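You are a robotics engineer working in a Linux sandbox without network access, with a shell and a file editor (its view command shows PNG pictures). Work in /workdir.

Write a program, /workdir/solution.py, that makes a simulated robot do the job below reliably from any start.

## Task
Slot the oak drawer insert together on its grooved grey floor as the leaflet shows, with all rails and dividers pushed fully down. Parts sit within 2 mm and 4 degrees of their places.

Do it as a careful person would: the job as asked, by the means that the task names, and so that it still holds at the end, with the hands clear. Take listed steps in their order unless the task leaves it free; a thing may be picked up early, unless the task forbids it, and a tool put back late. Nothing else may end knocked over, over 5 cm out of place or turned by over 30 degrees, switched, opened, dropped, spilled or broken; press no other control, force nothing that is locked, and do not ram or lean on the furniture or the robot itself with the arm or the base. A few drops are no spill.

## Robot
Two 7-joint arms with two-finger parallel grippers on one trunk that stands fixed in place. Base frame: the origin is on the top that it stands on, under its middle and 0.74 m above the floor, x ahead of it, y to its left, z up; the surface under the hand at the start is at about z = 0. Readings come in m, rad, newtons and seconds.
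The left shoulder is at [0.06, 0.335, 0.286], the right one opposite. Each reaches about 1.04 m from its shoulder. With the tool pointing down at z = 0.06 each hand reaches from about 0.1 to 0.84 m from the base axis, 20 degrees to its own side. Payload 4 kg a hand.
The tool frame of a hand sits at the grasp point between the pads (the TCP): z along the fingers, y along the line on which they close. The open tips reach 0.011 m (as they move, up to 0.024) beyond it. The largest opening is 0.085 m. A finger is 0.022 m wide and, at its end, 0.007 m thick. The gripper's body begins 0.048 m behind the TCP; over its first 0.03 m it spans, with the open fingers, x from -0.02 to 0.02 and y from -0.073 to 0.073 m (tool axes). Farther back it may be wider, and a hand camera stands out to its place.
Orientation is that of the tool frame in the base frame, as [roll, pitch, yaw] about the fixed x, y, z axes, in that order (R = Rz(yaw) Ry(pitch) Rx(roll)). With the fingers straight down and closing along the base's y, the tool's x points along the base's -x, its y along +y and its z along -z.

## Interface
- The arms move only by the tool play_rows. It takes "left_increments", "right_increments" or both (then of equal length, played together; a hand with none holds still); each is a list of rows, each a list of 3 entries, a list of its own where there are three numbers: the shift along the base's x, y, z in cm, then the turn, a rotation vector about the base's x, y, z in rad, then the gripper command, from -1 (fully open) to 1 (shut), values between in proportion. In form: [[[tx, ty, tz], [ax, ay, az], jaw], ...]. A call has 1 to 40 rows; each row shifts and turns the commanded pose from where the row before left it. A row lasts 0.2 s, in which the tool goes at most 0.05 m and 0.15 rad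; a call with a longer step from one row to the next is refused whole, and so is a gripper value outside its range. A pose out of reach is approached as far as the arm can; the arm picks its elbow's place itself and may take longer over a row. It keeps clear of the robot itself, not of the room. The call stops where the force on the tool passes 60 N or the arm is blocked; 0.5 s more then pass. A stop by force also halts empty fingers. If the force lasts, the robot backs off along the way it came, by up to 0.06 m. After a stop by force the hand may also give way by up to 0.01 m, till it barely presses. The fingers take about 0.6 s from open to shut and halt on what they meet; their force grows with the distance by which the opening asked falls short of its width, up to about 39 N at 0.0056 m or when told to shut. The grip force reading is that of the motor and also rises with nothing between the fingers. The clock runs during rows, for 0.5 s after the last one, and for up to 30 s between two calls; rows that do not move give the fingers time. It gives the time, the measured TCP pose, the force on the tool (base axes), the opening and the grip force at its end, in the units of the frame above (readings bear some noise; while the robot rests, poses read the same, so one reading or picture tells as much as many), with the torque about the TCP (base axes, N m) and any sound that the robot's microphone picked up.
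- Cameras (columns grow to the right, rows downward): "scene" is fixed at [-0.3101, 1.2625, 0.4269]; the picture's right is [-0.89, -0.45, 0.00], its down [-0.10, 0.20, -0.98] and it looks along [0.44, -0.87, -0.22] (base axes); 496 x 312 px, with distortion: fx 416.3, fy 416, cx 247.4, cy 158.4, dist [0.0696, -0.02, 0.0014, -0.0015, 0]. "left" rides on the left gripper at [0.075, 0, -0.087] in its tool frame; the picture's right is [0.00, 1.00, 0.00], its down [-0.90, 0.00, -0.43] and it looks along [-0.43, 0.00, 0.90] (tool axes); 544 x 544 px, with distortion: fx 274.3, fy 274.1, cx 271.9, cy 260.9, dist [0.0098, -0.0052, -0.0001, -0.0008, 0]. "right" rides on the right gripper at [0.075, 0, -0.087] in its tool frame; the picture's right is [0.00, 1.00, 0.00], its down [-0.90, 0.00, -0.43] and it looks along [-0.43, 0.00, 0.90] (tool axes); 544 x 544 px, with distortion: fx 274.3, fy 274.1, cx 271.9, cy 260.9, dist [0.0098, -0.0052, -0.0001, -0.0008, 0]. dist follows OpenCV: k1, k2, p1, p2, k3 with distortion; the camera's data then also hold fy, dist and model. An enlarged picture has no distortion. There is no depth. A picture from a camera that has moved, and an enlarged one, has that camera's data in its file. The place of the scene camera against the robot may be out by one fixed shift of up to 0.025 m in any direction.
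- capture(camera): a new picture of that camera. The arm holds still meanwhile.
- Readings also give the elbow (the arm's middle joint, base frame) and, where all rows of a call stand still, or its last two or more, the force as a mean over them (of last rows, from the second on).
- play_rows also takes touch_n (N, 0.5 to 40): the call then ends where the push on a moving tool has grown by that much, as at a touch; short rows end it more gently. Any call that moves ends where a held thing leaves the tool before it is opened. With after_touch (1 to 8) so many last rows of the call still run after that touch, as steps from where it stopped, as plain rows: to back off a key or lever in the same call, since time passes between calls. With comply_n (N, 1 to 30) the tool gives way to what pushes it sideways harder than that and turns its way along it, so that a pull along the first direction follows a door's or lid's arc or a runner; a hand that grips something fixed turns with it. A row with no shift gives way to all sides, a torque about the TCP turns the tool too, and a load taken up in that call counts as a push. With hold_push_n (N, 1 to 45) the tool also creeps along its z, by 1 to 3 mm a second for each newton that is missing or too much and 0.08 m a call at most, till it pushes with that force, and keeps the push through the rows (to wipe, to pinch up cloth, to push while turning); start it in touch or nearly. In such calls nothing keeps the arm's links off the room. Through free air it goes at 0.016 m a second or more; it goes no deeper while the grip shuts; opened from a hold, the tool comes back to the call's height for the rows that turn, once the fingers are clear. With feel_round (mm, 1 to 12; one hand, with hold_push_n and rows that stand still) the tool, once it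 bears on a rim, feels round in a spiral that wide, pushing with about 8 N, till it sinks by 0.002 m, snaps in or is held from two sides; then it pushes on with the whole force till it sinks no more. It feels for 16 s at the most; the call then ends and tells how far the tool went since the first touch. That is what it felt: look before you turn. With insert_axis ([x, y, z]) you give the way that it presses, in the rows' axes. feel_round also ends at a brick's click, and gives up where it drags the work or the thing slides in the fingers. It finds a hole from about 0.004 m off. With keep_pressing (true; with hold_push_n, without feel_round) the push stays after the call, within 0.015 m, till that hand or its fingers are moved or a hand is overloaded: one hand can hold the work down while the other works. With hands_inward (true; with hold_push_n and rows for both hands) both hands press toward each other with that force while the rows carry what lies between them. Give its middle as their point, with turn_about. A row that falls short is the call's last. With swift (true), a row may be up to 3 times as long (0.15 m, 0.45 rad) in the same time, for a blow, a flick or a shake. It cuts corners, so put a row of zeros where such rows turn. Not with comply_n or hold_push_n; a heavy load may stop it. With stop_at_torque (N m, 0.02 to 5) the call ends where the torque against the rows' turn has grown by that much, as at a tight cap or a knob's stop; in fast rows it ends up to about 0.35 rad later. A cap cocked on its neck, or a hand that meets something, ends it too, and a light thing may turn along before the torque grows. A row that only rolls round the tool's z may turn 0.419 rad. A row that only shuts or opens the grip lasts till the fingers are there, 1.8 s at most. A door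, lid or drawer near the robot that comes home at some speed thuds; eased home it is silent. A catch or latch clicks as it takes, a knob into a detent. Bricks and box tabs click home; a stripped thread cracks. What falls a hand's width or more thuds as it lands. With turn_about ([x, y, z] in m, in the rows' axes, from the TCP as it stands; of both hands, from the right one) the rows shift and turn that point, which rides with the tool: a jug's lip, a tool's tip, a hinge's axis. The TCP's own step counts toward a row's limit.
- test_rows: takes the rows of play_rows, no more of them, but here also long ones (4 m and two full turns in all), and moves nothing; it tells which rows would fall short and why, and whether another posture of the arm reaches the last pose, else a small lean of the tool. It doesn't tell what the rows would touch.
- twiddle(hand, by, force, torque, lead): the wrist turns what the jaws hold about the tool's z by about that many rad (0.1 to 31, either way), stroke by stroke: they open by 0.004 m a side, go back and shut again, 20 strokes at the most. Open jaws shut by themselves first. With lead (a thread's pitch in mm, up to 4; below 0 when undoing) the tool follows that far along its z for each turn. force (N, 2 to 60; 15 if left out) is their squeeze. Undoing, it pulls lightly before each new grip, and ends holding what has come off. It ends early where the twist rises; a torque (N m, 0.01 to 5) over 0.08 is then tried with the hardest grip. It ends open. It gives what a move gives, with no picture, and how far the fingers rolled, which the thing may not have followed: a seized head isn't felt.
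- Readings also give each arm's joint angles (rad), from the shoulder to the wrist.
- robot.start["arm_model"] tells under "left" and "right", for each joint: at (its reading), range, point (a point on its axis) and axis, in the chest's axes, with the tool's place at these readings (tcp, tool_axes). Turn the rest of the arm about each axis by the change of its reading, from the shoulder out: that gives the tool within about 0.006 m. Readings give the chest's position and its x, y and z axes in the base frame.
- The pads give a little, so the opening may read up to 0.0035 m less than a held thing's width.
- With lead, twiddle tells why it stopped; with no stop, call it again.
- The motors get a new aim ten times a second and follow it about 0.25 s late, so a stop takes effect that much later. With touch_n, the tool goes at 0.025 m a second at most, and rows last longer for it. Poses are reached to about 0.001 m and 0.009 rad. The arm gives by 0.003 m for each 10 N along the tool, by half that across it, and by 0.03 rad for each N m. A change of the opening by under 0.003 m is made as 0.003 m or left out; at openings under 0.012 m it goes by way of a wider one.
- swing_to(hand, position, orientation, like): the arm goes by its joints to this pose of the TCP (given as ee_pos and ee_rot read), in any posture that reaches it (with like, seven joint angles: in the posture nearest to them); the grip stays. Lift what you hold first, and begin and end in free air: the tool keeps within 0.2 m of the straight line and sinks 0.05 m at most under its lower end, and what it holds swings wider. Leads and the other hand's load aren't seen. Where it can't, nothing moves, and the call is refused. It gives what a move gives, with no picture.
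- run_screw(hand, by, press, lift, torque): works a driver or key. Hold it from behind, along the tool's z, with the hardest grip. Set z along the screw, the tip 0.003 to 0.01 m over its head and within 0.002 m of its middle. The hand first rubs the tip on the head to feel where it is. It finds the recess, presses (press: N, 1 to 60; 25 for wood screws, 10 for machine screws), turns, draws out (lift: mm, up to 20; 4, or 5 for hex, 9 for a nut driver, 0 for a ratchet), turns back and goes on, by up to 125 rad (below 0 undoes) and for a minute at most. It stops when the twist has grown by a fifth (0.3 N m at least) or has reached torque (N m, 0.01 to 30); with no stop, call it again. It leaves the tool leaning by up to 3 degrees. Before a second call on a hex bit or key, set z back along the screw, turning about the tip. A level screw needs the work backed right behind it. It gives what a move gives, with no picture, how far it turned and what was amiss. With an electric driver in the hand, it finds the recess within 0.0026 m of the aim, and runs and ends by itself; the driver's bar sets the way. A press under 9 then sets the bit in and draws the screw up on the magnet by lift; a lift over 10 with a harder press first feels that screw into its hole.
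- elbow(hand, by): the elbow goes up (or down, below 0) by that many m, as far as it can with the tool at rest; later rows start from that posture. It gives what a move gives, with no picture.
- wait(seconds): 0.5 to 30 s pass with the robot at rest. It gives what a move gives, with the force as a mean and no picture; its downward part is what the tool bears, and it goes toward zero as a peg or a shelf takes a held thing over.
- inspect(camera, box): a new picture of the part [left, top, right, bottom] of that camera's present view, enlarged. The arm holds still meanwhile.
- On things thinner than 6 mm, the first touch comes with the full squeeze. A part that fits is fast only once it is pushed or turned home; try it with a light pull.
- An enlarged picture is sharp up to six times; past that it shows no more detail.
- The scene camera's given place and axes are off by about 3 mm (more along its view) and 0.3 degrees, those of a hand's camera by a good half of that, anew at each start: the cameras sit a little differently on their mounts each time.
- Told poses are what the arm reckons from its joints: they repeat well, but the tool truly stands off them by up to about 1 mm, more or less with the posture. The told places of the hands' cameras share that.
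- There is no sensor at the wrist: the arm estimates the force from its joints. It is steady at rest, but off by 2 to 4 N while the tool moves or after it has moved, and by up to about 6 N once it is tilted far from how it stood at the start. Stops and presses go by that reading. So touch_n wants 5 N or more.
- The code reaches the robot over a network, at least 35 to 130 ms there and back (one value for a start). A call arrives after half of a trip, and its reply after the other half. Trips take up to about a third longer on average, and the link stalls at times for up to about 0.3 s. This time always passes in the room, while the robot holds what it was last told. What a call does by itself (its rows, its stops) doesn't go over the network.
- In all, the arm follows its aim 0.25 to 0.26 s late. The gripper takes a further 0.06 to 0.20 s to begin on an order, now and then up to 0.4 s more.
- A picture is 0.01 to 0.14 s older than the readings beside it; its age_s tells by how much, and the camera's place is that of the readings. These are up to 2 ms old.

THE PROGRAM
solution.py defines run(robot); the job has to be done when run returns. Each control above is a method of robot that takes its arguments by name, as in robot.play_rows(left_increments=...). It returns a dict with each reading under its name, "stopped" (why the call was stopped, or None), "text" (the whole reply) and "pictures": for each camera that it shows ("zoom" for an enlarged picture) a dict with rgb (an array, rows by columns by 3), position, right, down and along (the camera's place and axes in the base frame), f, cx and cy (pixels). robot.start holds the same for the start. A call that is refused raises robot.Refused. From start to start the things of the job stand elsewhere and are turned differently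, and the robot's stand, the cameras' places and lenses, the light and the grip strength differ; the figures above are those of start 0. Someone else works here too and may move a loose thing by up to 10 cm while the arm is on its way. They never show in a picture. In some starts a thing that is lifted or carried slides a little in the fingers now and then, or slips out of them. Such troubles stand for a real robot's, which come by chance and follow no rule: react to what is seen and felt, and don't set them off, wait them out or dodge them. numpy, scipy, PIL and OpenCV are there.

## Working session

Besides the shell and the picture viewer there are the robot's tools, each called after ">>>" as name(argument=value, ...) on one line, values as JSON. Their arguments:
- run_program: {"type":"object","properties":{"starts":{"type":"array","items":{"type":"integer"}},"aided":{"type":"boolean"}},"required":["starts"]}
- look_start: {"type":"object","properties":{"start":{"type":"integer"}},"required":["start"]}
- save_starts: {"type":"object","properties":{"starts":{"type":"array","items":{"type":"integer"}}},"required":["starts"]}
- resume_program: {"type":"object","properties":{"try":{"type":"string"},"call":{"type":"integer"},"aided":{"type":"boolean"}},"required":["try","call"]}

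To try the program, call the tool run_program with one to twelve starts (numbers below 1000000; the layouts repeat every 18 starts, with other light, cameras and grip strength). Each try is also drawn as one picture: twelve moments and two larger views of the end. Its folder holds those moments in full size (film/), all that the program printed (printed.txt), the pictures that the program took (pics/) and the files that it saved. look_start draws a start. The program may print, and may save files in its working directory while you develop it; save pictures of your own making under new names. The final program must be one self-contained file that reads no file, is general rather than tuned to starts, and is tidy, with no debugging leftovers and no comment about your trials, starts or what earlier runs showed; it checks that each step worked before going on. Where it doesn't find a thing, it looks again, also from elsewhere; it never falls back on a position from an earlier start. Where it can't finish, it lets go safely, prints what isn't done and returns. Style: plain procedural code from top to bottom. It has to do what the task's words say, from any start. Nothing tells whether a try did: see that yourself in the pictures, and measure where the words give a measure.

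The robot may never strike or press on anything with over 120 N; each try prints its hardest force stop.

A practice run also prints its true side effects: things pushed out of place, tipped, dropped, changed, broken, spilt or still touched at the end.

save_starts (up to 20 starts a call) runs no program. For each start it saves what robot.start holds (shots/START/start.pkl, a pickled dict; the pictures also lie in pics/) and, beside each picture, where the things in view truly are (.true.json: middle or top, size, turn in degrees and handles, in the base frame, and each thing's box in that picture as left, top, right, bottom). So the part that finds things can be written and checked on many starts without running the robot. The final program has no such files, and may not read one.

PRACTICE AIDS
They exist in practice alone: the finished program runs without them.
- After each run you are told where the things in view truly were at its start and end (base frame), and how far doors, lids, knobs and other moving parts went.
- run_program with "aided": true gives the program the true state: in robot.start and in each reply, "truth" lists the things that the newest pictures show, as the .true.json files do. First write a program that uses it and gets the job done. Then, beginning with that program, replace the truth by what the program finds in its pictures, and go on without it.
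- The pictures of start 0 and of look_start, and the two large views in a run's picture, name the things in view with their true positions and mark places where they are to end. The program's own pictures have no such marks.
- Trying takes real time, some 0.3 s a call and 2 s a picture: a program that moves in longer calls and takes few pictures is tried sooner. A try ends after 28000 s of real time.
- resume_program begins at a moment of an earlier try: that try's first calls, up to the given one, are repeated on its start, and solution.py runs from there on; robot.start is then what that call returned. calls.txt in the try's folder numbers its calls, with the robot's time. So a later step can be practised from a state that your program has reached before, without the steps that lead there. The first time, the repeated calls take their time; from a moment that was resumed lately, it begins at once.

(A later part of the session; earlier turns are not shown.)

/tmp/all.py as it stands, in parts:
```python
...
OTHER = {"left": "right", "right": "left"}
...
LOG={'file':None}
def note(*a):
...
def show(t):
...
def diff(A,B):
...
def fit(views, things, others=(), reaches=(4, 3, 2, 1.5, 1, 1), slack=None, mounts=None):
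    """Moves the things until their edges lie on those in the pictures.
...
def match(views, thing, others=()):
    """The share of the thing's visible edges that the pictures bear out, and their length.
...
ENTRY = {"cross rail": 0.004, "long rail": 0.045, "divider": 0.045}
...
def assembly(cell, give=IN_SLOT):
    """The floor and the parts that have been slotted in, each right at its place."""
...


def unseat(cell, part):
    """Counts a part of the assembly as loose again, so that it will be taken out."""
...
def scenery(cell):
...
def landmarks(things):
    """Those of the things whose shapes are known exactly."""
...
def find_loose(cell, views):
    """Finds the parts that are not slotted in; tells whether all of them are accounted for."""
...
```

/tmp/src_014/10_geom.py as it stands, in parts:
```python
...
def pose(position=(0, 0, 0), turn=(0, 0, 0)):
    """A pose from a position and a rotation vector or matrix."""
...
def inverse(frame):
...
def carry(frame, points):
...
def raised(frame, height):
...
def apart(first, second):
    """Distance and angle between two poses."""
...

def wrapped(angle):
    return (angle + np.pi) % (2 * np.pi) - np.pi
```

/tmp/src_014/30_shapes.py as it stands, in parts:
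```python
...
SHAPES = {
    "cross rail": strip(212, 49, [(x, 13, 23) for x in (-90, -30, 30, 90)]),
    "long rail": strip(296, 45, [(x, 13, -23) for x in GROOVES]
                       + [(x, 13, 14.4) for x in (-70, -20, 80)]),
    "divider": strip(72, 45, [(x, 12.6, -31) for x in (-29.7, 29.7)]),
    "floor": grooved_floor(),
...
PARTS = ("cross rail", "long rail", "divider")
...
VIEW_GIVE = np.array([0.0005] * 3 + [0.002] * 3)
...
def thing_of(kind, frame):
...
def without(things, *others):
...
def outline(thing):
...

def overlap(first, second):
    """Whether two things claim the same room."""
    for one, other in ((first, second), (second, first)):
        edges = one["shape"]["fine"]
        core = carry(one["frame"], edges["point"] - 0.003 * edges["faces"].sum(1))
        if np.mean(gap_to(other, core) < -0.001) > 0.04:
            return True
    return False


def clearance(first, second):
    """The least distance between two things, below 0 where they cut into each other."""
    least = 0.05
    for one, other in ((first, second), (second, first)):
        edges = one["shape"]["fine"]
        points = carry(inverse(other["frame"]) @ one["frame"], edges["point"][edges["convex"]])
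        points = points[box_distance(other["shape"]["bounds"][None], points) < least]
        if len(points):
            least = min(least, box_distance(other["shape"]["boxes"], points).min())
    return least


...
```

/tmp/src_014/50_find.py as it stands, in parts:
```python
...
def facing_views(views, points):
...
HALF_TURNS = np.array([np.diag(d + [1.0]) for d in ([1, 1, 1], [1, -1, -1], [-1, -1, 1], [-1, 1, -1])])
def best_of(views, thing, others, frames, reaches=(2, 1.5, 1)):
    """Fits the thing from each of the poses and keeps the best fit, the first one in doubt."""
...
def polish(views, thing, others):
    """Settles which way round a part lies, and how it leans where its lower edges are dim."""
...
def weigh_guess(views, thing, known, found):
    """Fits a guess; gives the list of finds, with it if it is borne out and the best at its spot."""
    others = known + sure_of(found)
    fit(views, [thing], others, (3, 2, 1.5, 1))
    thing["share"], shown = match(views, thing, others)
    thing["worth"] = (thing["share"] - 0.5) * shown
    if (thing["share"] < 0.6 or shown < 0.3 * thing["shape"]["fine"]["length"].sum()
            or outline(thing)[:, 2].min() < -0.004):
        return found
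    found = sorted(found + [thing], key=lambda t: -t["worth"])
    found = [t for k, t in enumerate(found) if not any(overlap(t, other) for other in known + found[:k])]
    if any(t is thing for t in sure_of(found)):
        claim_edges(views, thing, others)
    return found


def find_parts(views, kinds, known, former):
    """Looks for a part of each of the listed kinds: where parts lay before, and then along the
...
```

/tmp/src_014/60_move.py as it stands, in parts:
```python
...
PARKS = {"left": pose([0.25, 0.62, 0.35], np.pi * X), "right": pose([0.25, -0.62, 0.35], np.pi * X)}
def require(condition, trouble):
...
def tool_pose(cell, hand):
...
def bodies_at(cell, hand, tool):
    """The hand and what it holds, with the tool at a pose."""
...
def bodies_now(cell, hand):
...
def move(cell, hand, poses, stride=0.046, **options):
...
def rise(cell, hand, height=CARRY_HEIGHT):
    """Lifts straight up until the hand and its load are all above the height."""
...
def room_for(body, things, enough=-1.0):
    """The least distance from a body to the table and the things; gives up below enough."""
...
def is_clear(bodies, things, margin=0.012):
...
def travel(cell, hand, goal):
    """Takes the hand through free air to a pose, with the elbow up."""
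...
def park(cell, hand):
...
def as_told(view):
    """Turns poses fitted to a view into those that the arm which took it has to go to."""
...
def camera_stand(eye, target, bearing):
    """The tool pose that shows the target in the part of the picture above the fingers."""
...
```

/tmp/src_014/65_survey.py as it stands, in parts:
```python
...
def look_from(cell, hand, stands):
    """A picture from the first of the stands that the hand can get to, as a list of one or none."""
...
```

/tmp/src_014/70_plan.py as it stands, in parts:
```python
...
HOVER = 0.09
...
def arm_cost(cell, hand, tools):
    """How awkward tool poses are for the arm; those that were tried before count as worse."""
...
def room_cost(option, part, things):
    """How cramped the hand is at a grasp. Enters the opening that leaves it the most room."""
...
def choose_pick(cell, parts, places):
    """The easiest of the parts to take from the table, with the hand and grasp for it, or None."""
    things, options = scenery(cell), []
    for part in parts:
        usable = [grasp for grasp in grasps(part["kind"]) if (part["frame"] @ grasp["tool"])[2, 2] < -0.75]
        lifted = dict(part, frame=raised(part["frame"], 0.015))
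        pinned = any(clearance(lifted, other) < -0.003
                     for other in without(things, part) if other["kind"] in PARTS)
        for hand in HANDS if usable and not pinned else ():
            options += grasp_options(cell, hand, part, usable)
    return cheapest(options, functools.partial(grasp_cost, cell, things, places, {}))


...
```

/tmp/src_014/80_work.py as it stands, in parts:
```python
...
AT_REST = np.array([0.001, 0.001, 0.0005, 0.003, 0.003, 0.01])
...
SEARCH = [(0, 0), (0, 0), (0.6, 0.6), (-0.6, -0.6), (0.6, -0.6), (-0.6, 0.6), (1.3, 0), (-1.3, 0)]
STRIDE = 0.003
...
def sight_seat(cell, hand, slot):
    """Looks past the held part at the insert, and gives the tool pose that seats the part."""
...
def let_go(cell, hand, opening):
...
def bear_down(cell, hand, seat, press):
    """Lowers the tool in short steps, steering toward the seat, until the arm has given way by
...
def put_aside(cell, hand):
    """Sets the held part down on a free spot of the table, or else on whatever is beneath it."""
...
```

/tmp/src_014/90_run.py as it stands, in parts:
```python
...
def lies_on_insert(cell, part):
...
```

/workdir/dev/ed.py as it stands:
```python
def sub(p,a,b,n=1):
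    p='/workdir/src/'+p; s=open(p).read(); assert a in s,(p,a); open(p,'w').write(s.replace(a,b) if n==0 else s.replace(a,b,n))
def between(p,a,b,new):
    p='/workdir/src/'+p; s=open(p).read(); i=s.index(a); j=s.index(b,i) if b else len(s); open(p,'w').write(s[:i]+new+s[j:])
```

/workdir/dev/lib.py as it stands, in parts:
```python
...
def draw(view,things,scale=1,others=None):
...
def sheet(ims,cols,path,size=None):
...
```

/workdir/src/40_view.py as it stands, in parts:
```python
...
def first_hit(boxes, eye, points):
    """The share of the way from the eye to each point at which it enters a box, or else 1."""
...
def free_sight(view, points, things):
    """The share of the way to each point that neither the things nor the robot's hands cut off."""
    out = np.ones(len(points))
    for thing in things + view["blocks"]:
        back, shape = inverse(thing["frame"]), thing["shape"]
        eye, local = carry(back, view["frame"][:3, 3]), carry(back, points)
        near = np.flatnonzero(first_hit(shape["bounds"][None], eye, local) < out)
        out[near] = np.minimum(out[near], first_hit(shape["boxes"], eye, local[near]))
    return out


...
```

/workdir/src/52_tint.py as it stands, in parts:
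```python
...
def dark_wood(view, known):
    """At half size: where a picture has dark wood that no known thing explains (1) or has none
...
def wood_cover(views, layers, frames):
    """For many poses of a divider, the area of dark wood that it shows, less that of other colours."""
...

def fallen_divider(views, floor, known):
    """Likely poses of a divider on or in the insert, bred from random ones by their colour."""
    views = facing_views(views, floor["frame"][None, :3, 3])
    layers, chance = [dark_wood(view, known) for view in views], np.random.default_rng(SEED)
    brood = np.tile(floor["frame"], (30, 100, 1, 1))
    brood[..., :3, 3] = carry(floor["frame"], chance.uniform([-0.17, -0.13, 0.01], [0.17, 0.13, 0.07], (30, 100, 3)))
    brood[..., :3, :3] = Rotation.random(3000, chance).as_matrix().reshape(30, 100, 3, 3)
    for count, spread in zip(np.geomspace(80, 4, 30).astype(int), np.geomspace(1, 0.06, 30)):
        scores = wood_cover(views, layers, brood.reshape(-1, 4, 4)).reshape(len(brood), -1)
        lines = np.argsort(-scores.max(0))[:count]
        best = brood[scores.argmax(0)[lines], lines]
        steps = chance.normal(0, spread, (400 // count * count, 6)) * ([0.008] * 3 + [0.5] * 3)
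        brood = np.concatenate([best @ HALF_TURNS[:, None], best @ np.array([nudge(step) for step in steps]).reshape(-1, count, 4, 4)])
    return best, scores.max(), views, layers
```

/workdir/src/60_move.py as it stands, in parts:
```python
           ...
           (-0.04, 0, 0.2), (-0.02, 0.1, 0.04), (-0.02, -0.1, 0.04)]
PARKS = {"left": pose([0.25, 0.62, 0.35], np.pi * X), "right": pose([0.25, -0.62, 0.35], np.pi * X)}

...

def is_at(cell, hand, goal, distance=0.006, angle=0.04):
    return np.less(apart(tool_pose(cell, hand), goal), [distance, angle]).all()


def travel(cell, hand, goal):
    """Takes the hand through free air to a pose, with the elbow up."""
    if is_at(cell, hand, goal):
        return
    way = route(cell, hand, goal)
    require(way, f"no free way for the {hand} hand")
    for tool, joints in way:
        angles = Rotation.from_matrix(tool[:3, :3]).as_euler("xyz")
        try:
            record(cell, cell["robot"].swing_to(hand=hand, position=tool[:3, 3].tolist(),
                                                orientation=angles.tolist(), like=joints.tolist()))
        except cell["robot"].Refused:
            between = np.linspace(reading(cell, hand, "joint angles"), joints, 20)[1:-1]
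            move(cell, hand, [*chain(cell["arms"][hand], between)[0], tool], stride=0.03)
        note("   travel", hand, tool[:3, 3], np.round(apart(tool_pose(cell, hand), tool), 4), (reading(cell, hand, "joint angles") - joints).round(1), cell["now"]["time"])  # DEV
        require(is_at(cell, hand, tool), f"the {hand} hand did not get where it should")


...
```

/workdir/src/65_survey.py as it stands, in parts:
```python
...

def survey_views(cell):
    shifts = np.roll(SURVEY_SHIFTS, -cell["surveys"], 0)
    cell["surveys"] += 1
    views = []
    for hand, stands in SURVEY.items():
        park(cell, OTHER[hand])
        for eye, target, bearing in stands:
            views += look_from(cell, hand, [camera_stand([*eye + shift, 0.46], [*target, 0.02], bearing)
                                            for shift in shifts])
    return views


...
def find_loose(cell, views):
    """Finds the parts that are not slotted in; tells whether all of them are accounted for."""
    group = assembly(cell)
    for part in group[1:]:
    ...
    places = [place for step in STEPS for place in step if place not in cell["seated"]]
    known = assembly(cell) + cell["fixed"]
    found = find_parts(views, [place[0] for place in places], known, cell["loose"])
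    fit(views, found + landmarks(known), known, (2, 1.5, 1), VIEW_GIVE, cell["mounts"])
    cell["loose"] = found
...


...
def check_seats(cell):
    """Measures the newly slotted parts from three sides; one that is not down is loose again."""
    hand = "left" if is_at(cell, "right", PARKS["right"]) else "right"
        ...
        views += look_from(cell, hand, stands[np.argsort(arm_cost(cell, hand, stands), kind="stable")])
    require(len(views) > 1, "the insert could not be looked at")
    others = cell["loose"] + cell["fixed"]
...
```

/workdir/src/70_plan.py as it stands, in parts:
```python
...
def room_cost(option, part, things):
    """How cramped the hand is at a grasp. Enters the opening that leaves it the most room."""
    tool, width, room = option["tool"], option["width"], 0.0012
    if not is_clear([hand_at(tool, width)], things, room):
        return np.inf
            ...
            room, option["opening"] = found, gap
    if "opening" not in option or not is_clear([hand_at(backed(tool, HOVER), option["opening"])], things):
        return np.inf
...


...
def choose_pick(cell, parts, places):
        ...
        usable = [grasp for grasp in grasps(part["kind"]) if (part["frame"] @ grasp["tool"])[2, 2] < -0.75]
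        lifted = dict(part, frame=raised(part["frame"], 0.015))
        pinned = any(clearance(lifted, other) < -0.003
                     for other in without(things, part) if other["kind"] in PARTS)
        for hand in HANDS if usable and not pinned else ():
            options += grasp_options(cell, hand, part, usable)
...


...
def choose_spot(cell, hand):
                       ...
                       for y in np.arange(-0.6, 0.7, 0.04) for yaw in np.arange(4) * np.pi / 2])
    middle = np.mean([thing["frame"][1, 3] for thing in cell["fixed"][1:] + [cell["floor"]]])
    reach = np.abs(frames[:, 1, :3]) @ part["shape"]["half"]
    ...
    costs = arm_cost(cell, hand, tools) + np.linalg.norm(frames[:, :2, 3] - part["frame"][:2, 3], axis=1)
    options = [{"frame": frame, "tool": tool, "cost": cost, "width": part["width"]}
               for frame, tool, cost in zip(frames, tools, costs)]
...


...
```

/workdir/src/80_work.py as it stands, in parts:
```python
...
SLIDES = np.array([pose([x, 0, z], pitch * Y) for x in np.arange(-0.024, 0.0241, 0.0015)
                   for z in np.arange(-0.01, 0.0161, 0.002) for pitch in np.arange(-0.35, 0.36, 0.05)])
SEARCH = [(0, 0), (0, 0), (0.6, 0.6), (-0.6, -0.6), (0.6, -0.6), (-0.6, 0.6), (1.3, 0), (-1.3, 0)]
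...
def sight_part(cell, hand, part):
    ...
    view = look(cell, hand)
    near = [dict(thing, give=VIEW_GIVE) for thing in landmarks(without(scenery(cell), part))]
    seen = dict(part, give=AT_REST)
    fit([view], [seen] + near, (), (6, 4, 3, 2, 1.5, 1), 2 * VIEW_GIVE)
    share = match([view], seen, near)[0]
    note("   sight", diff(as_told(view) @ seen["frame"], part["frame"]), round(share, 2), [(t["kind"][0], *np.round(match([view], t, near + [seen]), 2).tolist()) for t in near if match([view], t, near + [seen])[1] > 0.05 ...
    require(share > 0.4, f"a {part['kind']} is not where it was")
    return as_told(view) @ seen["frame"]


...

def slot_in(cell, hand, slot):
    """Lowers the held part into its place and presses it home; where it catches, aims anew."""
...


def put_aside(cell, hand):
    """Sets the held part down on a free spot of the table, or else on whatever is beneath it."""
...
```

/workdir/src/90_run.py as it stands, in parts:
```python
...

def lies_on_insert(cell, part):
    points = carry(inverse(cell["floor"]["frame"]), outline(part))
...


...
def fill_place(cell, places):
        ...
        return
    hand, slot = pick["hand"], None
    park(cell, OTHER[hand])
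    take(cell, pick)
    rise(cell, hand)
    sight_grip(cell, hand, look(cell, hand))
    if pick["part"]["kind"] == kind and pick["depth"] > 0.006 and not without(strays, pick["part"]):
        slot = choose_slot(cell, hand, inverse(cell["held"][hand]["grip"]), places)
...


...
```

View /tmp/m.png

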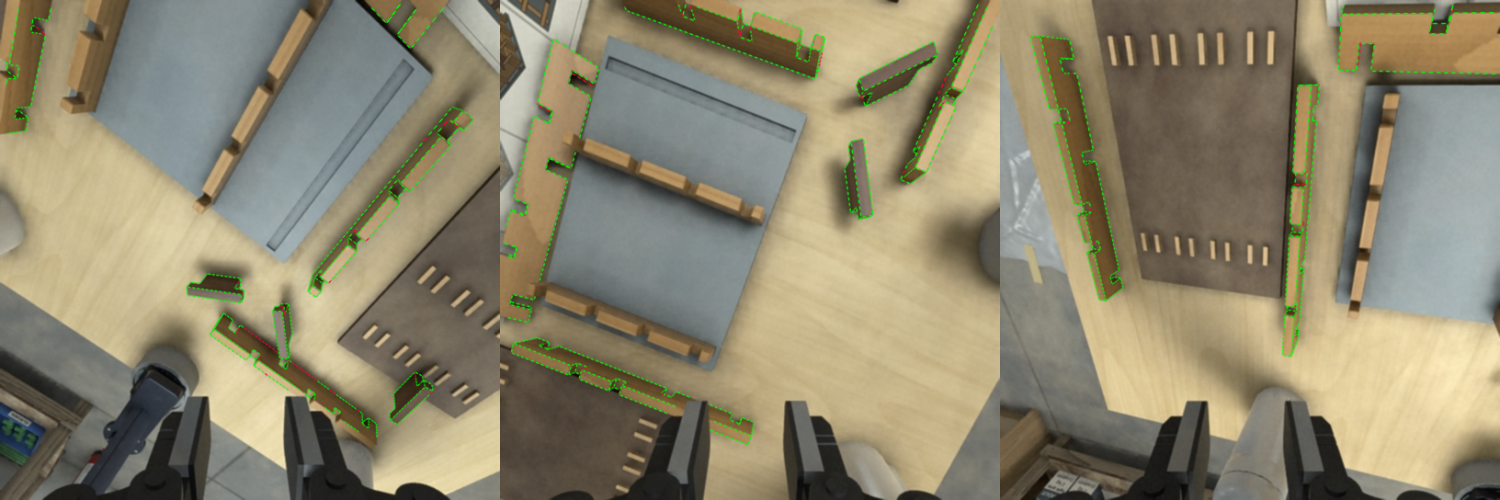

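```bash
cd /workdir && python3 - <<'E'
exec(open('/workdir/dev/ed.py').read())
between('52_tint.py','def fallen_divider(',None,'''def fallen_divider(views, floor, known):
    """Looks on and in the insert, where edges are dim or hidden, for a divider by its colour.
    Random poses are bred until they cover the dark wood. Gives a list of one part or none."""
    views = facing_views(views, floor["frame"][None, :3, 3])
    layers, chance = [dark_wood(view, known) for view in views], np.random.default_rng(len(views))
    middles = carry(floor["frame"], chance.uniform([-0.17, -0.13, 0.01], [0.17, 0.13, 0.07], (3000, 3)))
    turns = Rotation.random(3000, chance).as_matrix()
    brood = np.array(list(map(pose, middles, turns))).reshape(30, 100, 4, 4)
    for count, spread in zip(np.geomspace(80, 4, 30).astype(int), np.geomspace(1, 0.06, 30)):
        scores = wood_cover(views, layers, brood.reshape(-1, 4, 4)).reshape(len(brood), -1)
        lines = np.argsort(-scores.max(0))[:count]
        best = brood[scores.argmax(0)[lines], lines]
        steps = chance.normal(0, spread, (400 // count, count, 6)) * ([0.008] * 3 + [0.5] * 3)
        brood = best @ np.concatenate([np.repeat(HALF_TURNS[:, None], count, 1),
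                                       [list(map(nudge, row)) for row in steps]])
    part = thing_of("divider", best[0])
    best_of(views, part, known, best, (3, 2, 1.5, 1))
    polish(views, part, known)
    cover, share = wood_cover(views, layers, part["frame"][None])[0], match(views, part, known)[0]
    note("fallen", show(part), len(views), round(scores.max()), round(cover), round(share, 2), any(overlap(part, other) for other in known))  # DEV
    borne_out = cover > max(60, 0.8 * scores.max()) and share > 0.5
    return [part] if borne_out and not any(overlap(part, other) for other in known) else []
''')
sub('50_find.py','thing["share"] < 0.6 or','thing["share"] < 0.67 or')
sub('30_shapes.py','''def overlap(first, second):
    """Whether two things claim the same room."""''','''def overlap(first, second, share=0.04):
    """Whether more than a share of either thing claims the same room as the other."""''')
sub('30_shapes.py','< -0.001) > 0.04:','< -0.001) > share:')
sub('30_shapes.py','def clearance(','''def pins(upper, lower):
    """Whether one part keeps another from being lifted."""
    return upper is not lower and overlap(upper, dict(lower, frame=raised(lower["frame"], 0.015)), 0)


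def clearance(''')
sub('70_plan.py','''        lifted = dict(part, frame=raised(part["frame"], 0.015))
        pinned = any(clearance(lifted, other) < -0.003
                     for other in without(things, part) if other["kind"] in PARTS)
''','''        pinned = any(pins(other, part) for other in things if other["kind"] in PARTS)
''')
sub('70_plan.py','''    tool, width, room = option["tool"], option["width"], 0.0012
''','''    tool, width, room, option["opening"] = option["tool"], option["width"], 0.0012, None
''')
sub('70_plan.py','if "opening" not in option or not','if not option["opening"] or not')
between('70_plan.py','    middle = np.mean([thing["frame"][1, 3]','    options = [{"frame": frame','''    middle = next((thing for thing in cell["fixed"] if thing["kind"] == "leaflet"), cell["floor"])
    outward = (np.abs(frames[:, 1, 3] - middle["frame"][1, 3])
               + np.abs(frames[:, 1, :3]) @ part["shape"]["half"])
    tools = frames @ inverse(part["grip"])
    costs = arm_cost(cell, hand, tools) + np.linalg.norm(frames[:, :2, 3] - part["frame"][:2, 3], axis=1)
    costs += np.where(outward < 0.545, 8 * np.clip(outward - 0.45, 0, None), np.inf)
''')
# survey
sub('65_survey.py','''                                            for shift in shifts])
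    return views
''','''                                            for shift in shifts])
    return views + (insert_views(cell) if cell["seated"] else [])
''')
sub('65_survey.py','def survey_views(cell):','''def insert_views(cell):
    """Pictures of the insert from three sides."""
    hand = "left" if is_at(cell, "right", PARKS["right"]) else "right"
    park(cell, OTHER[hand])
    middle, views = cell["floor"]["frame"][:3, 3], []
    for side in np.array([-1.6, 0, 1.6]) + 0.3 * (cell["surveys"] % 3 - 1):
        eyes = [middle + [0.17 * np.cos(side + turn), 0.17 * np.sin(side + turn), 0.33]
                for turn in (0, -0.5, 0.5)]
        stands = np.array([camera_stand(eye, middle, bearing)
                           for eye in eyes for bearing in (0, -0.8, 0.8)])
        views += look_from(cell, hand, stands[np.argsort(arm_cost(cell, hand, stands), kind="stable")])
    return views


def survey_views(cell):''')
between('65_survey.py','''    """Measures the newly slotted parts''','    require(len(views) > 1','''    """Measures the newly slotted parts; one that is not down is loose again."""
    views = insert_views(cell)
''')
sub('65_survey.py','''    known = assembly(cell) + cell["fixed"]
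    found = find_parts(views, [place[0] for place in places], known, cell["loose"])
''','''    kinds, known = [place[0] for place in places], assembly(cell) + cell["fixed"]
    found = find_parts(views, kinds, known, cell["loose"])
    for _ in range(min(kinds.count("divider") - [part["kind"] for part in found].count("divider"), 2)):
        found += fallen_divider(views, cell["floor"], known + found)
''')
# moving
sub('60_move.py','''def is_at(cell, hand, goal, distance=0.006, angle=0.04):
    return np.less(apart(tool_pose(cell, hand), goal), [distance, angle]).all()
''','''def step_clear(cell, hand):
    """Edges away from whatever the hand or its load has come too near to."""
    things, tool = scenery(cell) + bodies_now(cell, OTHER[hand]), tool_pose(cell, hand)
    if not is_clear(bodies_now(cell, hand), things, 0.014):
        ways = [[pose(share * np.array(shift)) @ tool for share in (0.3, 0.6, 1)] for shift in ESCAPES]
        rooms = [[min(room_for(body, things) for body in bodies_at(cell, hand, between)) for between in way]
                 for way in ways]
        move(cell, hand, ways[np.argmax(np.sum(rooms, 1))][-1:], touch_n=10)


def is_at(cell, hand, goal, distance=0.006, angle=0.04):
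    return near(tool_pose(cell, hand), goal, distance, angle)
''')
sub('10_geom.py','def wrapped(','''def near(first, second, distance, angle):
    return np.less(apart(first, second), [distance, angle]).all()


def wrapped(''')
sub('60_move.py','PARKS = {','ESCAPES = [(0, 0, 0.06), (0.05, 0, 0.02), (-0.05, 0, 0.02), (0, 0.05, 0.02), (0, -0.05, 0.02)]\nPARKS = {')
sub('60_move.py','''        angles = Rotation.from_matrix(tool[:3, :3]).as_euler("xyz")
''','''        angles, leeway = Rotation.from_matrix(tool[:3, :3]).as_euler("xyz"), (0.006, 0.04)
''')
sub('60_move.py','''tool], stride=0.03)
''','''tool], stride=0.03)
            leeway = (0.02, 0.08)
''')
sub('60_move.py','require(is_at(cell, hand, tool), f"the','require(is_at(cell, hand, tool, *leeway), f"the')
# slotting
sub('80_work.py','np.arange(-0.35, 0.36, 0.05)','np.arange(-0.7, 0.71, 0.05)')
between('80_work.py','def slot_in(','def put_aside(','''def line_up(cell, hand, slot):
    """Brings the held part from well above to just over its place; gives the slot as seen."""
    part = cell["held"][hand]
    slot = dict(slot, tool=sight_seat(cell, hand, slot))
    room = room_cost(slot, dict(part, frame=slot["frame"]), scenery(cell))
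    require(room < np.inf and slot["tool"][2, 2] < -0.75, f"a {part['kind']} has slid too far in the fingers")
    move(cell, hand, [raised(slot["tool"], height) for height in (HOVER, ENTRY[part["kind"]] + 0.012)],
         touch_n=10)
    return slot


def slot_in(cell, hand, slot):
    """Lowers the held part into its place and presses it home; where it catches, aims anew."""
    kind = cell["held"][hand]["kind"]
    note("== slot", hand, slot["place"], round(slot["cost"], 2), slot["opening"])  # DEV
    cell["tried"][hand].append(slot["tool"])
    travel(cell, hand, raised(slot["tool"], HOVER))
    slot = line_up(cell, hand, slot)
    for attempt, offset in enumerate(SEARCH):
        seat = sight_seat(cell, hand, slot)
        if not near(seat, slot["tool"], 0.008, 0.06):
            note("== line up again", diff(seat, slot["tool"]))  # DEV
            rise(cell, hand)
            slot = line_up(cell, hand, slot)
            continue
        seat = pose(slot["frame"][:3, :2] @ offset / 1000) @ seat
        move(cell, hand, [raised(seat, tool_pose(cell, hand)[2, 3] - seat[2, 3] - 0.001)])
        height = bear_down(cell, hand, seat, 0.006 + 0.0007 * attempt)
        if height < 0.0018:
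            seat = sight_seat(cell, hand, slot)
            height = tool_pose(cell, hand)[2, 3] - seat[2, 3]
        note("   attempt", attempt, "height", round(1000 * height, 1), np.round(apart(tool_pose(cell, hand), seat), 4))  # DEV
        if height < 0.0025 and is_at(cell, hand, seat):
            cell["seated"][slot["place"]] = False
            let_go(cell, hand, slot["opening"])
            return
        move(cell, hand, [raised(tool_pose(cell, hand), 0.007)], stride=STRIDE)
    raise RuntimeError(f"a {kind} does not go in")


''')
sub('80_work.py','''    near = [dict(thing, give=VIEW_GIVE) for thing in landmarks(without(scenery(cell), part))]
    seen = dict(part, give=AT_REST)
    fit([view], [seen] + near, (), (6, 4, 3, 2, 1.5, 1), 2 * VIEW_GIVE)
    share = match([view], seen, near)[0]''','''    others = [dict(thing, give=VIEW_GIVE) for thing in landmarks(without(scenery(cell), part))]
    seen = dict(part, give=AT_REST)
    fit([view], [seen] + others, (), (6, 4, 3, 2, 1.5, 1), 2 * VIEW_GIVE)
    share = match([view], seen, others)[0]''')
between('80_work.py','    note("   sight", diff(','    require(share > 0.4','    note("   sight", diff(as_told(view) @ seen["frame"], part["frame"]), round(share, 2))  # DEV\n')
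sub('40_view.py','''        near = np.flatnonzero(first_hit(shape["bounds"][None], eye, local) < out)
        out[near] = np.minimum(out[near], first_hit(shape["boxes"], eye, local[near]))''','''        cut = np.flatnonzero(first_hit(shape["bounds"][None], eye, local) < out)
        out[cut] = np.minimum(out[cut], first_hit(shape["boxes"], eye, local[cut]))''')
# the job
between('90_run.py','def lies_on_insert(','    hand, slot = pick["hand"], None','''def is_stray(cell, part):
    """Whether a loose part has to be taken up before any other is slotted in."""
    points = carry(inverse(cell["floor"]["frame"]), outline(part))
    return "stuck" in part or (np.abs(points[:, :2]) < SHAPES["floor"]["half"][:2] - 0.001).all(1).any()


def make_room(cell, parts, places):
    """Marks the next slotted part to be taken out, where that frees one of the stuck parts."""
    stuck = next((part for part in parts if choose_pick(dict(cell, seated={}), [part], places)), None)
    require(stuck, f"no {places[0][0]} is in sight and within reach")
    note("== unseat", show(stuck))  # DEV
    stuck["stuck"] = True
    seated = sorted(assembly(cell)[1:], key=functools.partial(clearance, stuck))
    blocker = seated[0]
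    for _ in PARTS:
        blocker = next((part for part in seated if pins(part, blocker)), blocker)
    unseat(cell, blocker)


def fill_place(cell, places):
    """Fills one of the places, unless a part first has to be moved out of the way or taken anew."""
    kind = places[0][0]
    strays = [part for part in cell["loose"] if is_stray(cell, part)]
    parts = strays or [part for part in cell["loose"] if part["kind"] == kind]
    beside = [other for other in without(cell["loose"], *parts)
              if any(clearance(other, part) < 0.03 for part in parts)]
    pick = choose_pick(cell, parts, places) or choose_pick(cell, beside, places)
    if not pick:
        make_room(cell, parts, places)
        return
''')
sub('90_run.py','''        rise(cell, hand)
    for hand in list''','''        rise(cell, hand)
        step_clear(cell, hand)
    for hand in list''')
E
grep -n "near" src/*.py | grep -v '"""' | cut -c1-140; cat dev/mock2.py dev/mockall.sh; cat dev/mock.py | head -80
```

```text
src/10_geom.py:48:def near(first, second, distance, angle):
src/60_move.py:157:    return near(tool_pose(cell, hand), goal, distance, angle)
src/80_work.py:142:        if not near(seat, slot["tool"], 0.008, 0.06):
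exec(open('/workdir/dev/mock.py').read().split("if __name__")[0])
for s in map(int,sys.argv[1:]):
  rng=np.random.default_rng(s)
  for trial in range(2):
    cell=cell_of(s); t0=time.time(); allp=[p for st in STEPS for p in st]
    n=rng.integers(7,11); cell['seated']=dict.fromkeys(allp[:n],True)
    cell['loose']=[p for p in cell['loose'] if p['kind']=='divider'][:10-n]
    while True:
        x=rng.uniform(-110,110); y=rng.choice([-60,0,60]); style=rng.choice(['flat','wall'])
        F=pose([x/1000,y/1000,0.012],np.pi/2*X*rng.choice([-1,1])) if style=='flat' else pose([x/1000,y/1000+rng.choice([-1,1])*0.017,0.0285])
        d=thing_of('divider',cell['floor']['frame']@F)
        if min(clearance(d,o) for o in assembly(cell)[1:])>0.0005: break
    cell['loose'].append(d); print('start',s,'seated',n,style,round(x),y,end=': '); out=[]
    try:
        for k in range(40):
            step=next((st for st in STEPS if any(p not in cell['seated'] for p in st)),None)
            if step is None: break
            W['t']=[]; before=set(cell['seated']); fill_place(cell,[p for p in step if p not in cell['seated']])
            out.append('-%s'%list(before-set(cell['seated']))[0][0][0] if before-set(cell['seated']) else 'aside' if any('aside' in t for t in W['t']) else '+%s'%list(set(cell['seated'])-before)[0][0][0])
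    except RuntimeError as e: out.append(f'FAIL {e} {W["t"]}')
    print(' '.join(out),'%.0fs'%(time.time()-t0),flush=True)
cd /workdir; (python3 dev/mock.py 0 1 2 3 4 5 6 7 8 > /tmp/m1.txt 2>&1 &  python3 dev/mock.py 9 10 11 12 13 14 15 16 17 > /tmp/m2.txt 2>&1; wait); cat /tmp/m1.txt /tmp/m2.txt
"""kinematic dry run of the planner"""
exec(open('/workdir/dev/lib.py').read())
import sys
LOG['file']=open('/tmp/mock.log','w')
def set_pose(cell,hand,T):
    cell['now'][hand+'_ee_pos']=T[:3,3]; cell['now'][hand+'_ee_rot']=Rotation.from_matrix(T[:3,:3]).as_euler('xyz')
    j=postures(cell['arms'][hand],[T])[0][0]; cell['now'][hand+'_joint angles']=j
    if hand in cell['held']: cell['held'][hand]['frame']=T@cell['held'][hand]['grip']
def move(cell,hand,poses,stride=0,**o):
    if len(poses)>2:
        r=postures(cell['arms'][hand],poses)[1].min()
        if r<0.0: print('      !! path out of reach',hand,round(r,3),poses[-1][:3,3])
    set_pose(cell,hand,poses[-1]); cell['now'][hand+'_finger_gap']=max(OPEN_GAP*(1-cell['jaw'][hand])/2,cell['held'][hand]['width'] if hand in cell['held'] else 0)
W={}
def set_gap(cell,hand,gap): cell['jaw'][hand]=1-2*gap/OPEN_GAP; cell['now'][hand+'_finger_gap']=gap or W['w']
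def travel(cell,hand,goal):
    if is_at(cell,hand,goal): return
    way=route(cell,hand,goal); require(way,'no way '+hand); W['legs']=W.get('legs',[])+[len(way)]; set_pose(cell,hand,goal)
def look(*a): return None
def sight_grip(*a): pass
def sight_part(cell,hand,part): return part['frame']
def sight_seat(cell,hand,slot): return slot['frame']@inverse(cell['held'][hand]['grip'])
def bear_down(cell,hand,seat,press): set_pose(cell,hand,seat); return 0
def put_aside(cell,hand):
    spot=choose_spot(cell,hand); require(spot,"no spot"); part=cell["held"][hand]; travel(cell,hand,raised(spot["tool"],HOVER)); set_pose(cell,hand,spot["tool"]); cell["loose"].append(thing_of(part["kind"],part["frame"])); let_go(cell,hand,spot["opening"]); W["t"].append("aside %s c9"%part["frame"][:2,3])
omeet=choose_meeting
def choose_meeting(cell,giver,places):
    meeting=omeet(cell,giver,places); W["t"].append("meet %s"%(None if meeting is None else (meeting@cell["held"][giver]["grip"])[:3,3])); return meeting
otake=take
def take(cell,pick):
    W['w']=pick['width']; h=pick['held_at']; lean=np.degrees(np.arccos(np.abs(h[:3,2]).max()))
    W['t'].append(f"{pick['hand'][0]}:{'top' if pick['top'] else 'w%d'%(pick['width']*1000)} x{h[0,3]*1000:.0f} d{pick['depth']*1000:.0f} l{lean:.0f} m{(pick['opening']-pick['width'])*500:.0f} c{pick['cost']:.1f}")
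    otake(cell,pick)
def cell_of(s):
    st=pickle.load(open(f'/workdir/shots/{s}/start.pkl','rb')); T=[thing_of(k,f) for k,f in pickle.load(open(f'/workdir/dev/layout{s}.pkl','rb'))]
    cell={'now':dict(st),'floor':T[0],'fixed':[t for t in T[1:] if t['kind'] not in PARTS],'loose':[t for t in T if t['kind'] in PARTS],'seated':{},'held':{},'jaw':dict.fromkeys(HANDS,-1.0),
      'arms':{h:read_arm(st,h) for h in HANDS},'tried':{h:[] for h in HANDS}}
    for h in HANDS: set_pose(cell,h,PARKS[h])
    return cell
if __name__=='__main__':
  for s in map(int,sys.argv[1:]):
    cell=cell_of(s); t0=time.time(); out=[]
    try:
        for step in STEPS:
            while True:
                places=[p for p in step if p not in cell['seated']]
                if not places: break
                t1=time.time(); W['t']=[]; fill_place(cell,places)
                txt=' -> '.join(W['t'])
                if len(W['t'])!=1 or float(txt.split('c')[-1])>1.0 or time.time()-t1>6: print('   ',places[0][0],txt,'%.0fs'%(time.time()-t1))
    except RuntimeError as e: print('   FAIL',e,W['t'])
    print('start',s,np.bincount(W.pop('legs')),'%.0fs'%(time.time()-t0),flush=True)
```

```bash
cd /workdir && python3 - <<'E'
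exec(open('/workdir/dev/ed.py').read())
between('90_run.py','def make_room(','def fill_place(','''def make_room(cell, parts, places):
    """Marks a slotted part to be taken out, where the insert keeps the fingers from a part."""
    stuck = next((part for part in parts if choose_pick(dict(cell, seated=()), [part], places)), None)
    seated = sorted(assembly(cell)[1:], key=functools.partial(clearance, stuck)) if stuck else []
    for blocker in seated:
        for _ in range(2):
            blocker = next((part for part in seated if pins(part, blocker)), blocker)
        if choose_pick(dict(cell, seated=set(cell["seated"]) - {blocker["place"]}), [blocker], places):
            note("== unseat", blocker["place"], "for", show(stuck))  # DEV
            stuck["stuck"] = True
            unseat(cell, blocker)
            return
    raise RuntimeError(f"no {places[0][0]} is in sight and within reach")


''')
E
(timeout 570 python3 dev/mock2.py 0 1 2 3 4 > /tmp/m1.txt 2>&1 & timeout 570 python3 dev/mock2.py 6 8 9 14 17 > /tmp/m2.txt 2>&1; wait); cat /tmp/m1.txt /tmp/m2.txt
```

```text
start 0 seated 10 flat 80 -60: -d aside -l aside -d aside -l aside aside +l +l +d +d +d 17s
start 0 seated 7 flat -17 -60: -l aside -l aside aside +l +l +d +d +d +d 12s
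start 1 seated 8 flat -81 0: -l aside -d aside -l aside aside +l +l +d +d +d +d 13s
start 1 seated 10 wall 78 -60: -d aside -d aside -l aside aside +l +d +d +d 16s
start 2 seated 10 wall -77 0: -d aside -d aside -l aside aside +l +d +d +d 16s
start 2 seated 9 flat -17 60: -d aside -l aside -l aside aside +l +l +d +d +d 15s
start 3 seated 10 flat -78 0: -d aside -d aside -l aside -d aside -l aside aside +l +l +d +d +d +d 18s
start 3 seated 10 flat 82 -60: -d aside -d aside -l aside -l aside aside +l +l +d +d +d 13s
start 4 seated 9 wall 82 -60: -d aside -l aside aside +l +d +d +d 13s
start 4 seated 10 wall -26 60: -d aside -l aside aside +l +d +d 15s
start 6 seated 8 wall -34 0: -l aside aside +l +d +d +d 9s
start 6 seated 9 wall -15 60: -d aside -l aside aside +l +d +d +d 15s
start 8 seated 9 flat -14 0: -d aside -l aside -d aside -l aside aside +l +l +d +d +d +d 21s
start 8 seated 7 flat -53 -60: +d +d +d +d 3s
start 9 seated 8 wall 79 60: -d aside -l aside aside +l +d +d +d +d 12s
start 9 seated 7 wall -14 -60: -l aside aside +l +d +d +d +d 10s
start 14 seated 7 flat -31 60: -l aside -l aside aside +l aside +l +d +d +d +d 18s
start 14 seated 8 wall -22 60: -d aside -l aside aside +l +d +d +d +d 16s
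start 17 seated 9 wall -16 0: -d aside -l aside aside +l +d +d +d 13s
start 17 seated 7 flat -71 -60: -l aside -l aside aside +l +l +d +d +d +d 15s
```

```bash
cd /workdir && cat > dev/t6.py <<'E'
"""t6.py 0|1 regex  or names : find_loose on the test set"""
exec(open('/workdir/dev/sv.py').read())
import io,re
def load(name):
    cell,views=pickle.load(open(f'/tmp/set/{name}.pkl','rb'))
    for v in views: v['image']=np.float32(v['image'])
    return cell,views
if __name__=='__main__':
  names=sorted(os.path.basename(p)[:-4] for p in glob.glob('/tmp/set/*.pkl'))
  names=[n for n in names if re.search(sys.argv[2],n)][int(sys.argv[1])::2] if sys.argv[1] in '01' else sys.argv[1:]
  for name in names:
    cell,views=load(name); LOG['file']=io.StringIO(); t=time.process_time(); n0=len(cell['seated'])
    ok=find_loose(cell,views); out=LOG['file'].getvalue()
    sh=[round(float(match(views,p,scenery(cell))[0]),2) for p in cell['loose']]
    print(name,'OK ' if ok else 'MISSING',n0,len(cell['seated']),len(cell['loose']),out.split()[1],'%.0fs'%(time.process_time()-t),'min share',min(sh,default=1),*[' '.join(l.split()) for l in out.splitlines() if l.startswith('fallen')],flush=True)
    pickle.dump(cell['loose'],open(f'/tmp/set/{name}.found','wb'))
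    if len(sys.argv)==2 and sys.argv[1] not in '01':
        print(out); sheet([draw(v,scenery(cell)) for v in views],4,'/tmp/m.png',400)
E
R='014_start(36_(445|471|614|640)|42_(389|416|534|560|593)|44_(417|444|486)|45_(360|387|578|604|648)|37_(451|478))'
(timeout 570 python3 dev/t6.py 0 "$R" > /tmp/m1.txt 2>&1 & timeout 570 python3 dev/t6.py 1 "$R" > /tmp/m2.txt 2>&1; wait); cat /tmp/m1.txt /tmp/m2.txt | sort
```

```text
014_start36_445 OK  7 7 4 94 29s min share 0.79 fallen divider [335.1 79.9 40.4] yaw 39.60 tilt 71.43 6 183 178 0.79 False
014_start36_471 OK  7 7 4 152 40s min share 0.79 fallen divider [335. 79.6 40.4] yaw -140.83 tilt 71.62 9 478 470 0.79 False
014_start36_614 OK  7 7 4 120 29s min share 0.76 fallen divider [327.6 84. 40.7] yaw -138.57 tilt 71.46 6 199 194 0.76 False
014_start36_640 OK  7 7 4 128 42s min share 0.78 fallen divider [327.5 83.8 40.4] yaw -138.54 tilt 71.73 9 469 464 0.78 False
014_start37_451 OK  7 7 4 100 31s min share 0.83 fallen divider [352.7 160.6 65.3] yaw 99.56 tilt 136.53 7 150 145 0.84 False
014_start37_478 OK  7 7 4 133 43s min share 0.84 fallen divider [352.7 160.8 65.5] yaw -80.20 tilt 136.66 10 430 412 0.84 False
014_start42_389 OK  8 8 3 65 31s min share 0.76 fallen divider [353.3 129.4 47.2] yaw 3.64 tilt 114.73 7 285 272 0.76 False
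014_start42_416 OK  8 8 3 102 41s min share 0.77 fallen divider [353.1 129.6 47.3] yaw -175.92 tilt 114.53 10 650 627 0.76 False
014_start42_534 OK  10 10 1 73 32s min share 0.77 fallen divider [346.8 135.5 47.7] yaw -169.22 tilt 110.33 8 232 222 0.77 False
014_start42_560 OK  10 10 1 101 40s min share 0.77 fallen divider [346.9 135.7 47.7] yaw -169.52 tilt 110.73 10 638 614 0.77 False
014_start42_593 OK  10 10 1 74 30s min share 0.77 fallen divider [346.7 135.6 47.7] yaw 10.63 tilt 110.36 7 233 226 0.77 False
014_start44_417 OK  8 8 3 78 31s min share 0.76 fallen divider [329.5 93.3 40.2] yaw -143.64 tilt 72.69 7 188 177 0.75 False
014_start44_444 OK  8 8 3 135 43s min share 0.79 fallen divider [329.5 93.4 40.1] yaw -143.19 tilt 72.46 10 445 417 0.79 False
014_start44_486 OK  8 8 3 134 42s min share 0.79 fallen divider [329.4 93.3 40.1] yaw 36.50 tilt 72.60 10 393 371 0.79 False
014_start45_360 OK  7 7 4 125 31s min share 0.8 fallen divider [188.7 50.2 66.8] yaw 84.64 tilt 109.62 7 161 151 0.8 False
014_start45_387 OK  7 7 4 150 45s min share 0.8 fallen divider [188.5 50.5 67. ] yaw 85.41 tilt 110.22 10 376 369 0.79 False
014_start45_578 OK  10 10 1 133 31s min share 0.62 fallen divider [237.2 56.8 18.7] yaw -166.45 tilt 89.75 7 150 142 0.65 False
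014_start45_604 OK  10 10 1 147 41s min share 0.71 fallen divider [237.4 56.9 18.7] yaw 13.24 tilt 90.70 10 404 389 0.71 False
014_start45_648 OK  10 10 1 121 34s min share 0.63 fallen divider [245.6 36.6 18.6] yaw -171.69 tilt 91.34 7 187 183 0.63 False
```

```bash
cd /workdir && R='^(old|01[0-3])'
(nohup python3 dev/t6.py 0 "$R" > /tmp/m1.txt 2>&1 & nohup python3 dev/t6.py 1 "$R" > /tmp/m2.txt 2>&1; wait) ; cat /tmp/m1.txt /tmp/m2.txt | sort | awk '{n++; if($2!="OK"||$10<0.72||NF>10)print} END{print n}'
```

```text
Still running in the background as job /tmp/bash_jobs.1000/dfc569bdbf0d (pid 7418).
```

```bash
cd /workdir && cat > /tmp/v6.py <<'E'
exec(open('/workdir/dev/t6.py').read().split("if __name__")[0])
for name in sys.argv[1:]:
    cell,views=load(name); loose=pickle.load(open(f'/tmp/set/{name}.found','rb'))
    print(name,len(cell['seated']),len(fallen_divider(views,cell['floor'],assembly(cell)+cell['fixed']+loose)),flush=True)
E
python3 /tmp/v6.py 014_start45_604 014_start44_444 014_start42_560 old_09 old_14 > /tmp/m3.txt & python3 /tmp/v6.py 014_start36_471 014_start37_478 014_start45_648 $(ls /tmp/set | grep "013_start25.*pkl" | tail -2 | sed s/.pkl//); wait; cat /tmp/m3.txt
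```

```text
fallen divider    [316.9  39.3  -8.6] yaw -169.10 tilt 144.87 9 3 0 0.96 True
014_start36_471 7 0
fallen divider    [366.9 154.7 -18.1] yaw -62.77 tilt 141.90 10 2 2 0.58 True
014_start37_478 7 0
fallen divider    [346.2 -36.2  -1.5] yaw 17.52 tilt 4.33 7 11 -3 0.54 True
014_start45_648 10 0
fallen divider    [346.7  43.4  -7.4] yaw 32.16 tilt 119.68 6 2 -4 0.68 True
013_start25_583 4 0
fallen divider    [334.2 -44.5 -13.7] yaw 70.68 tilt 125.62 6 2 -1 0.85 True
013_start25_609 4 0
fallen divider    [393.7  15.2  -0.1] yaw -176.29 tilt 101.16 10 35 4 0.48 True
014_start45_604 10 0
fallen divider    [301.8 105.6  -1. ] yaw 99.61 tilt 9.79 10 38 24 0.62 True
014_start44_444 8 0
fallen divider    [263.4 155.8 -10.1] yaw -36.17 tilt 170.63 10 7 1 0.72 True
014_start42_560 10 0
fallen divider    [177.6 115.1 -21.1] yaw -129.93 tilt 91.39 6 0 0 0.97 False
old_09 0 0
fallen divider    [257.9 127.9 -15.5] yaw 76.77 tilt 63.72 7 0 0 0.0 False
old_14 0 0
```

```bash
cd /workdir && pgrep -af t6.py; cat /tmp/m1.txt /tmp/m2.txt | sort | awk '{n++; if($2!="OK"||$10<0.72||NF>10)print} END{print n}'
```

```text
62
```

```bash
cd /workdir && python3 - <<'E'
exec(open('/workdir/dev/ed.py').read())
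sub('70_plan.py','if (part["frame"] @ grasp["tool"])[2, 2] < -0.75]','if (part["frame"] @ grasp["tool"])[2, 2] < -0.68]')
E
bash dev/mockall.sh | tail -40 | grep -v "^    " | tr '\n' ';'; python3 dev/build.py dev/exD.py; rm -rf /tmp/src_015; cp -r src /tmp/src_015
```

```text
start 0 [ 0 14 12  1] 6s;start 1 [ 0 20  4] 5s;start 2 [ 0 23  8] 6s;start 3 [ 0 19  7] 4s;start 4 [ 0 21  7] 6s;start 5 [ 0 17 12] 6s;start 6 [ 0 19  7] 5s;start 7 [ 0 20 10] 5s;start 8 [ 0 18  9] 7s;start 9 [ 0 18  7] 4s;start 10 [ 0 21  8] 5s;start 11 [ 0 18 14] 6s;start 12 [ 0 22  7] 5s;start 13 [ 0 20  7] 5s;start 14 [ 0 17 17] 6s;start 15 [ 0 20 12] 7s;start 16 [ 0 13 16] 7s;start 17 [ 0 17 10] 5s;1773 lines
```

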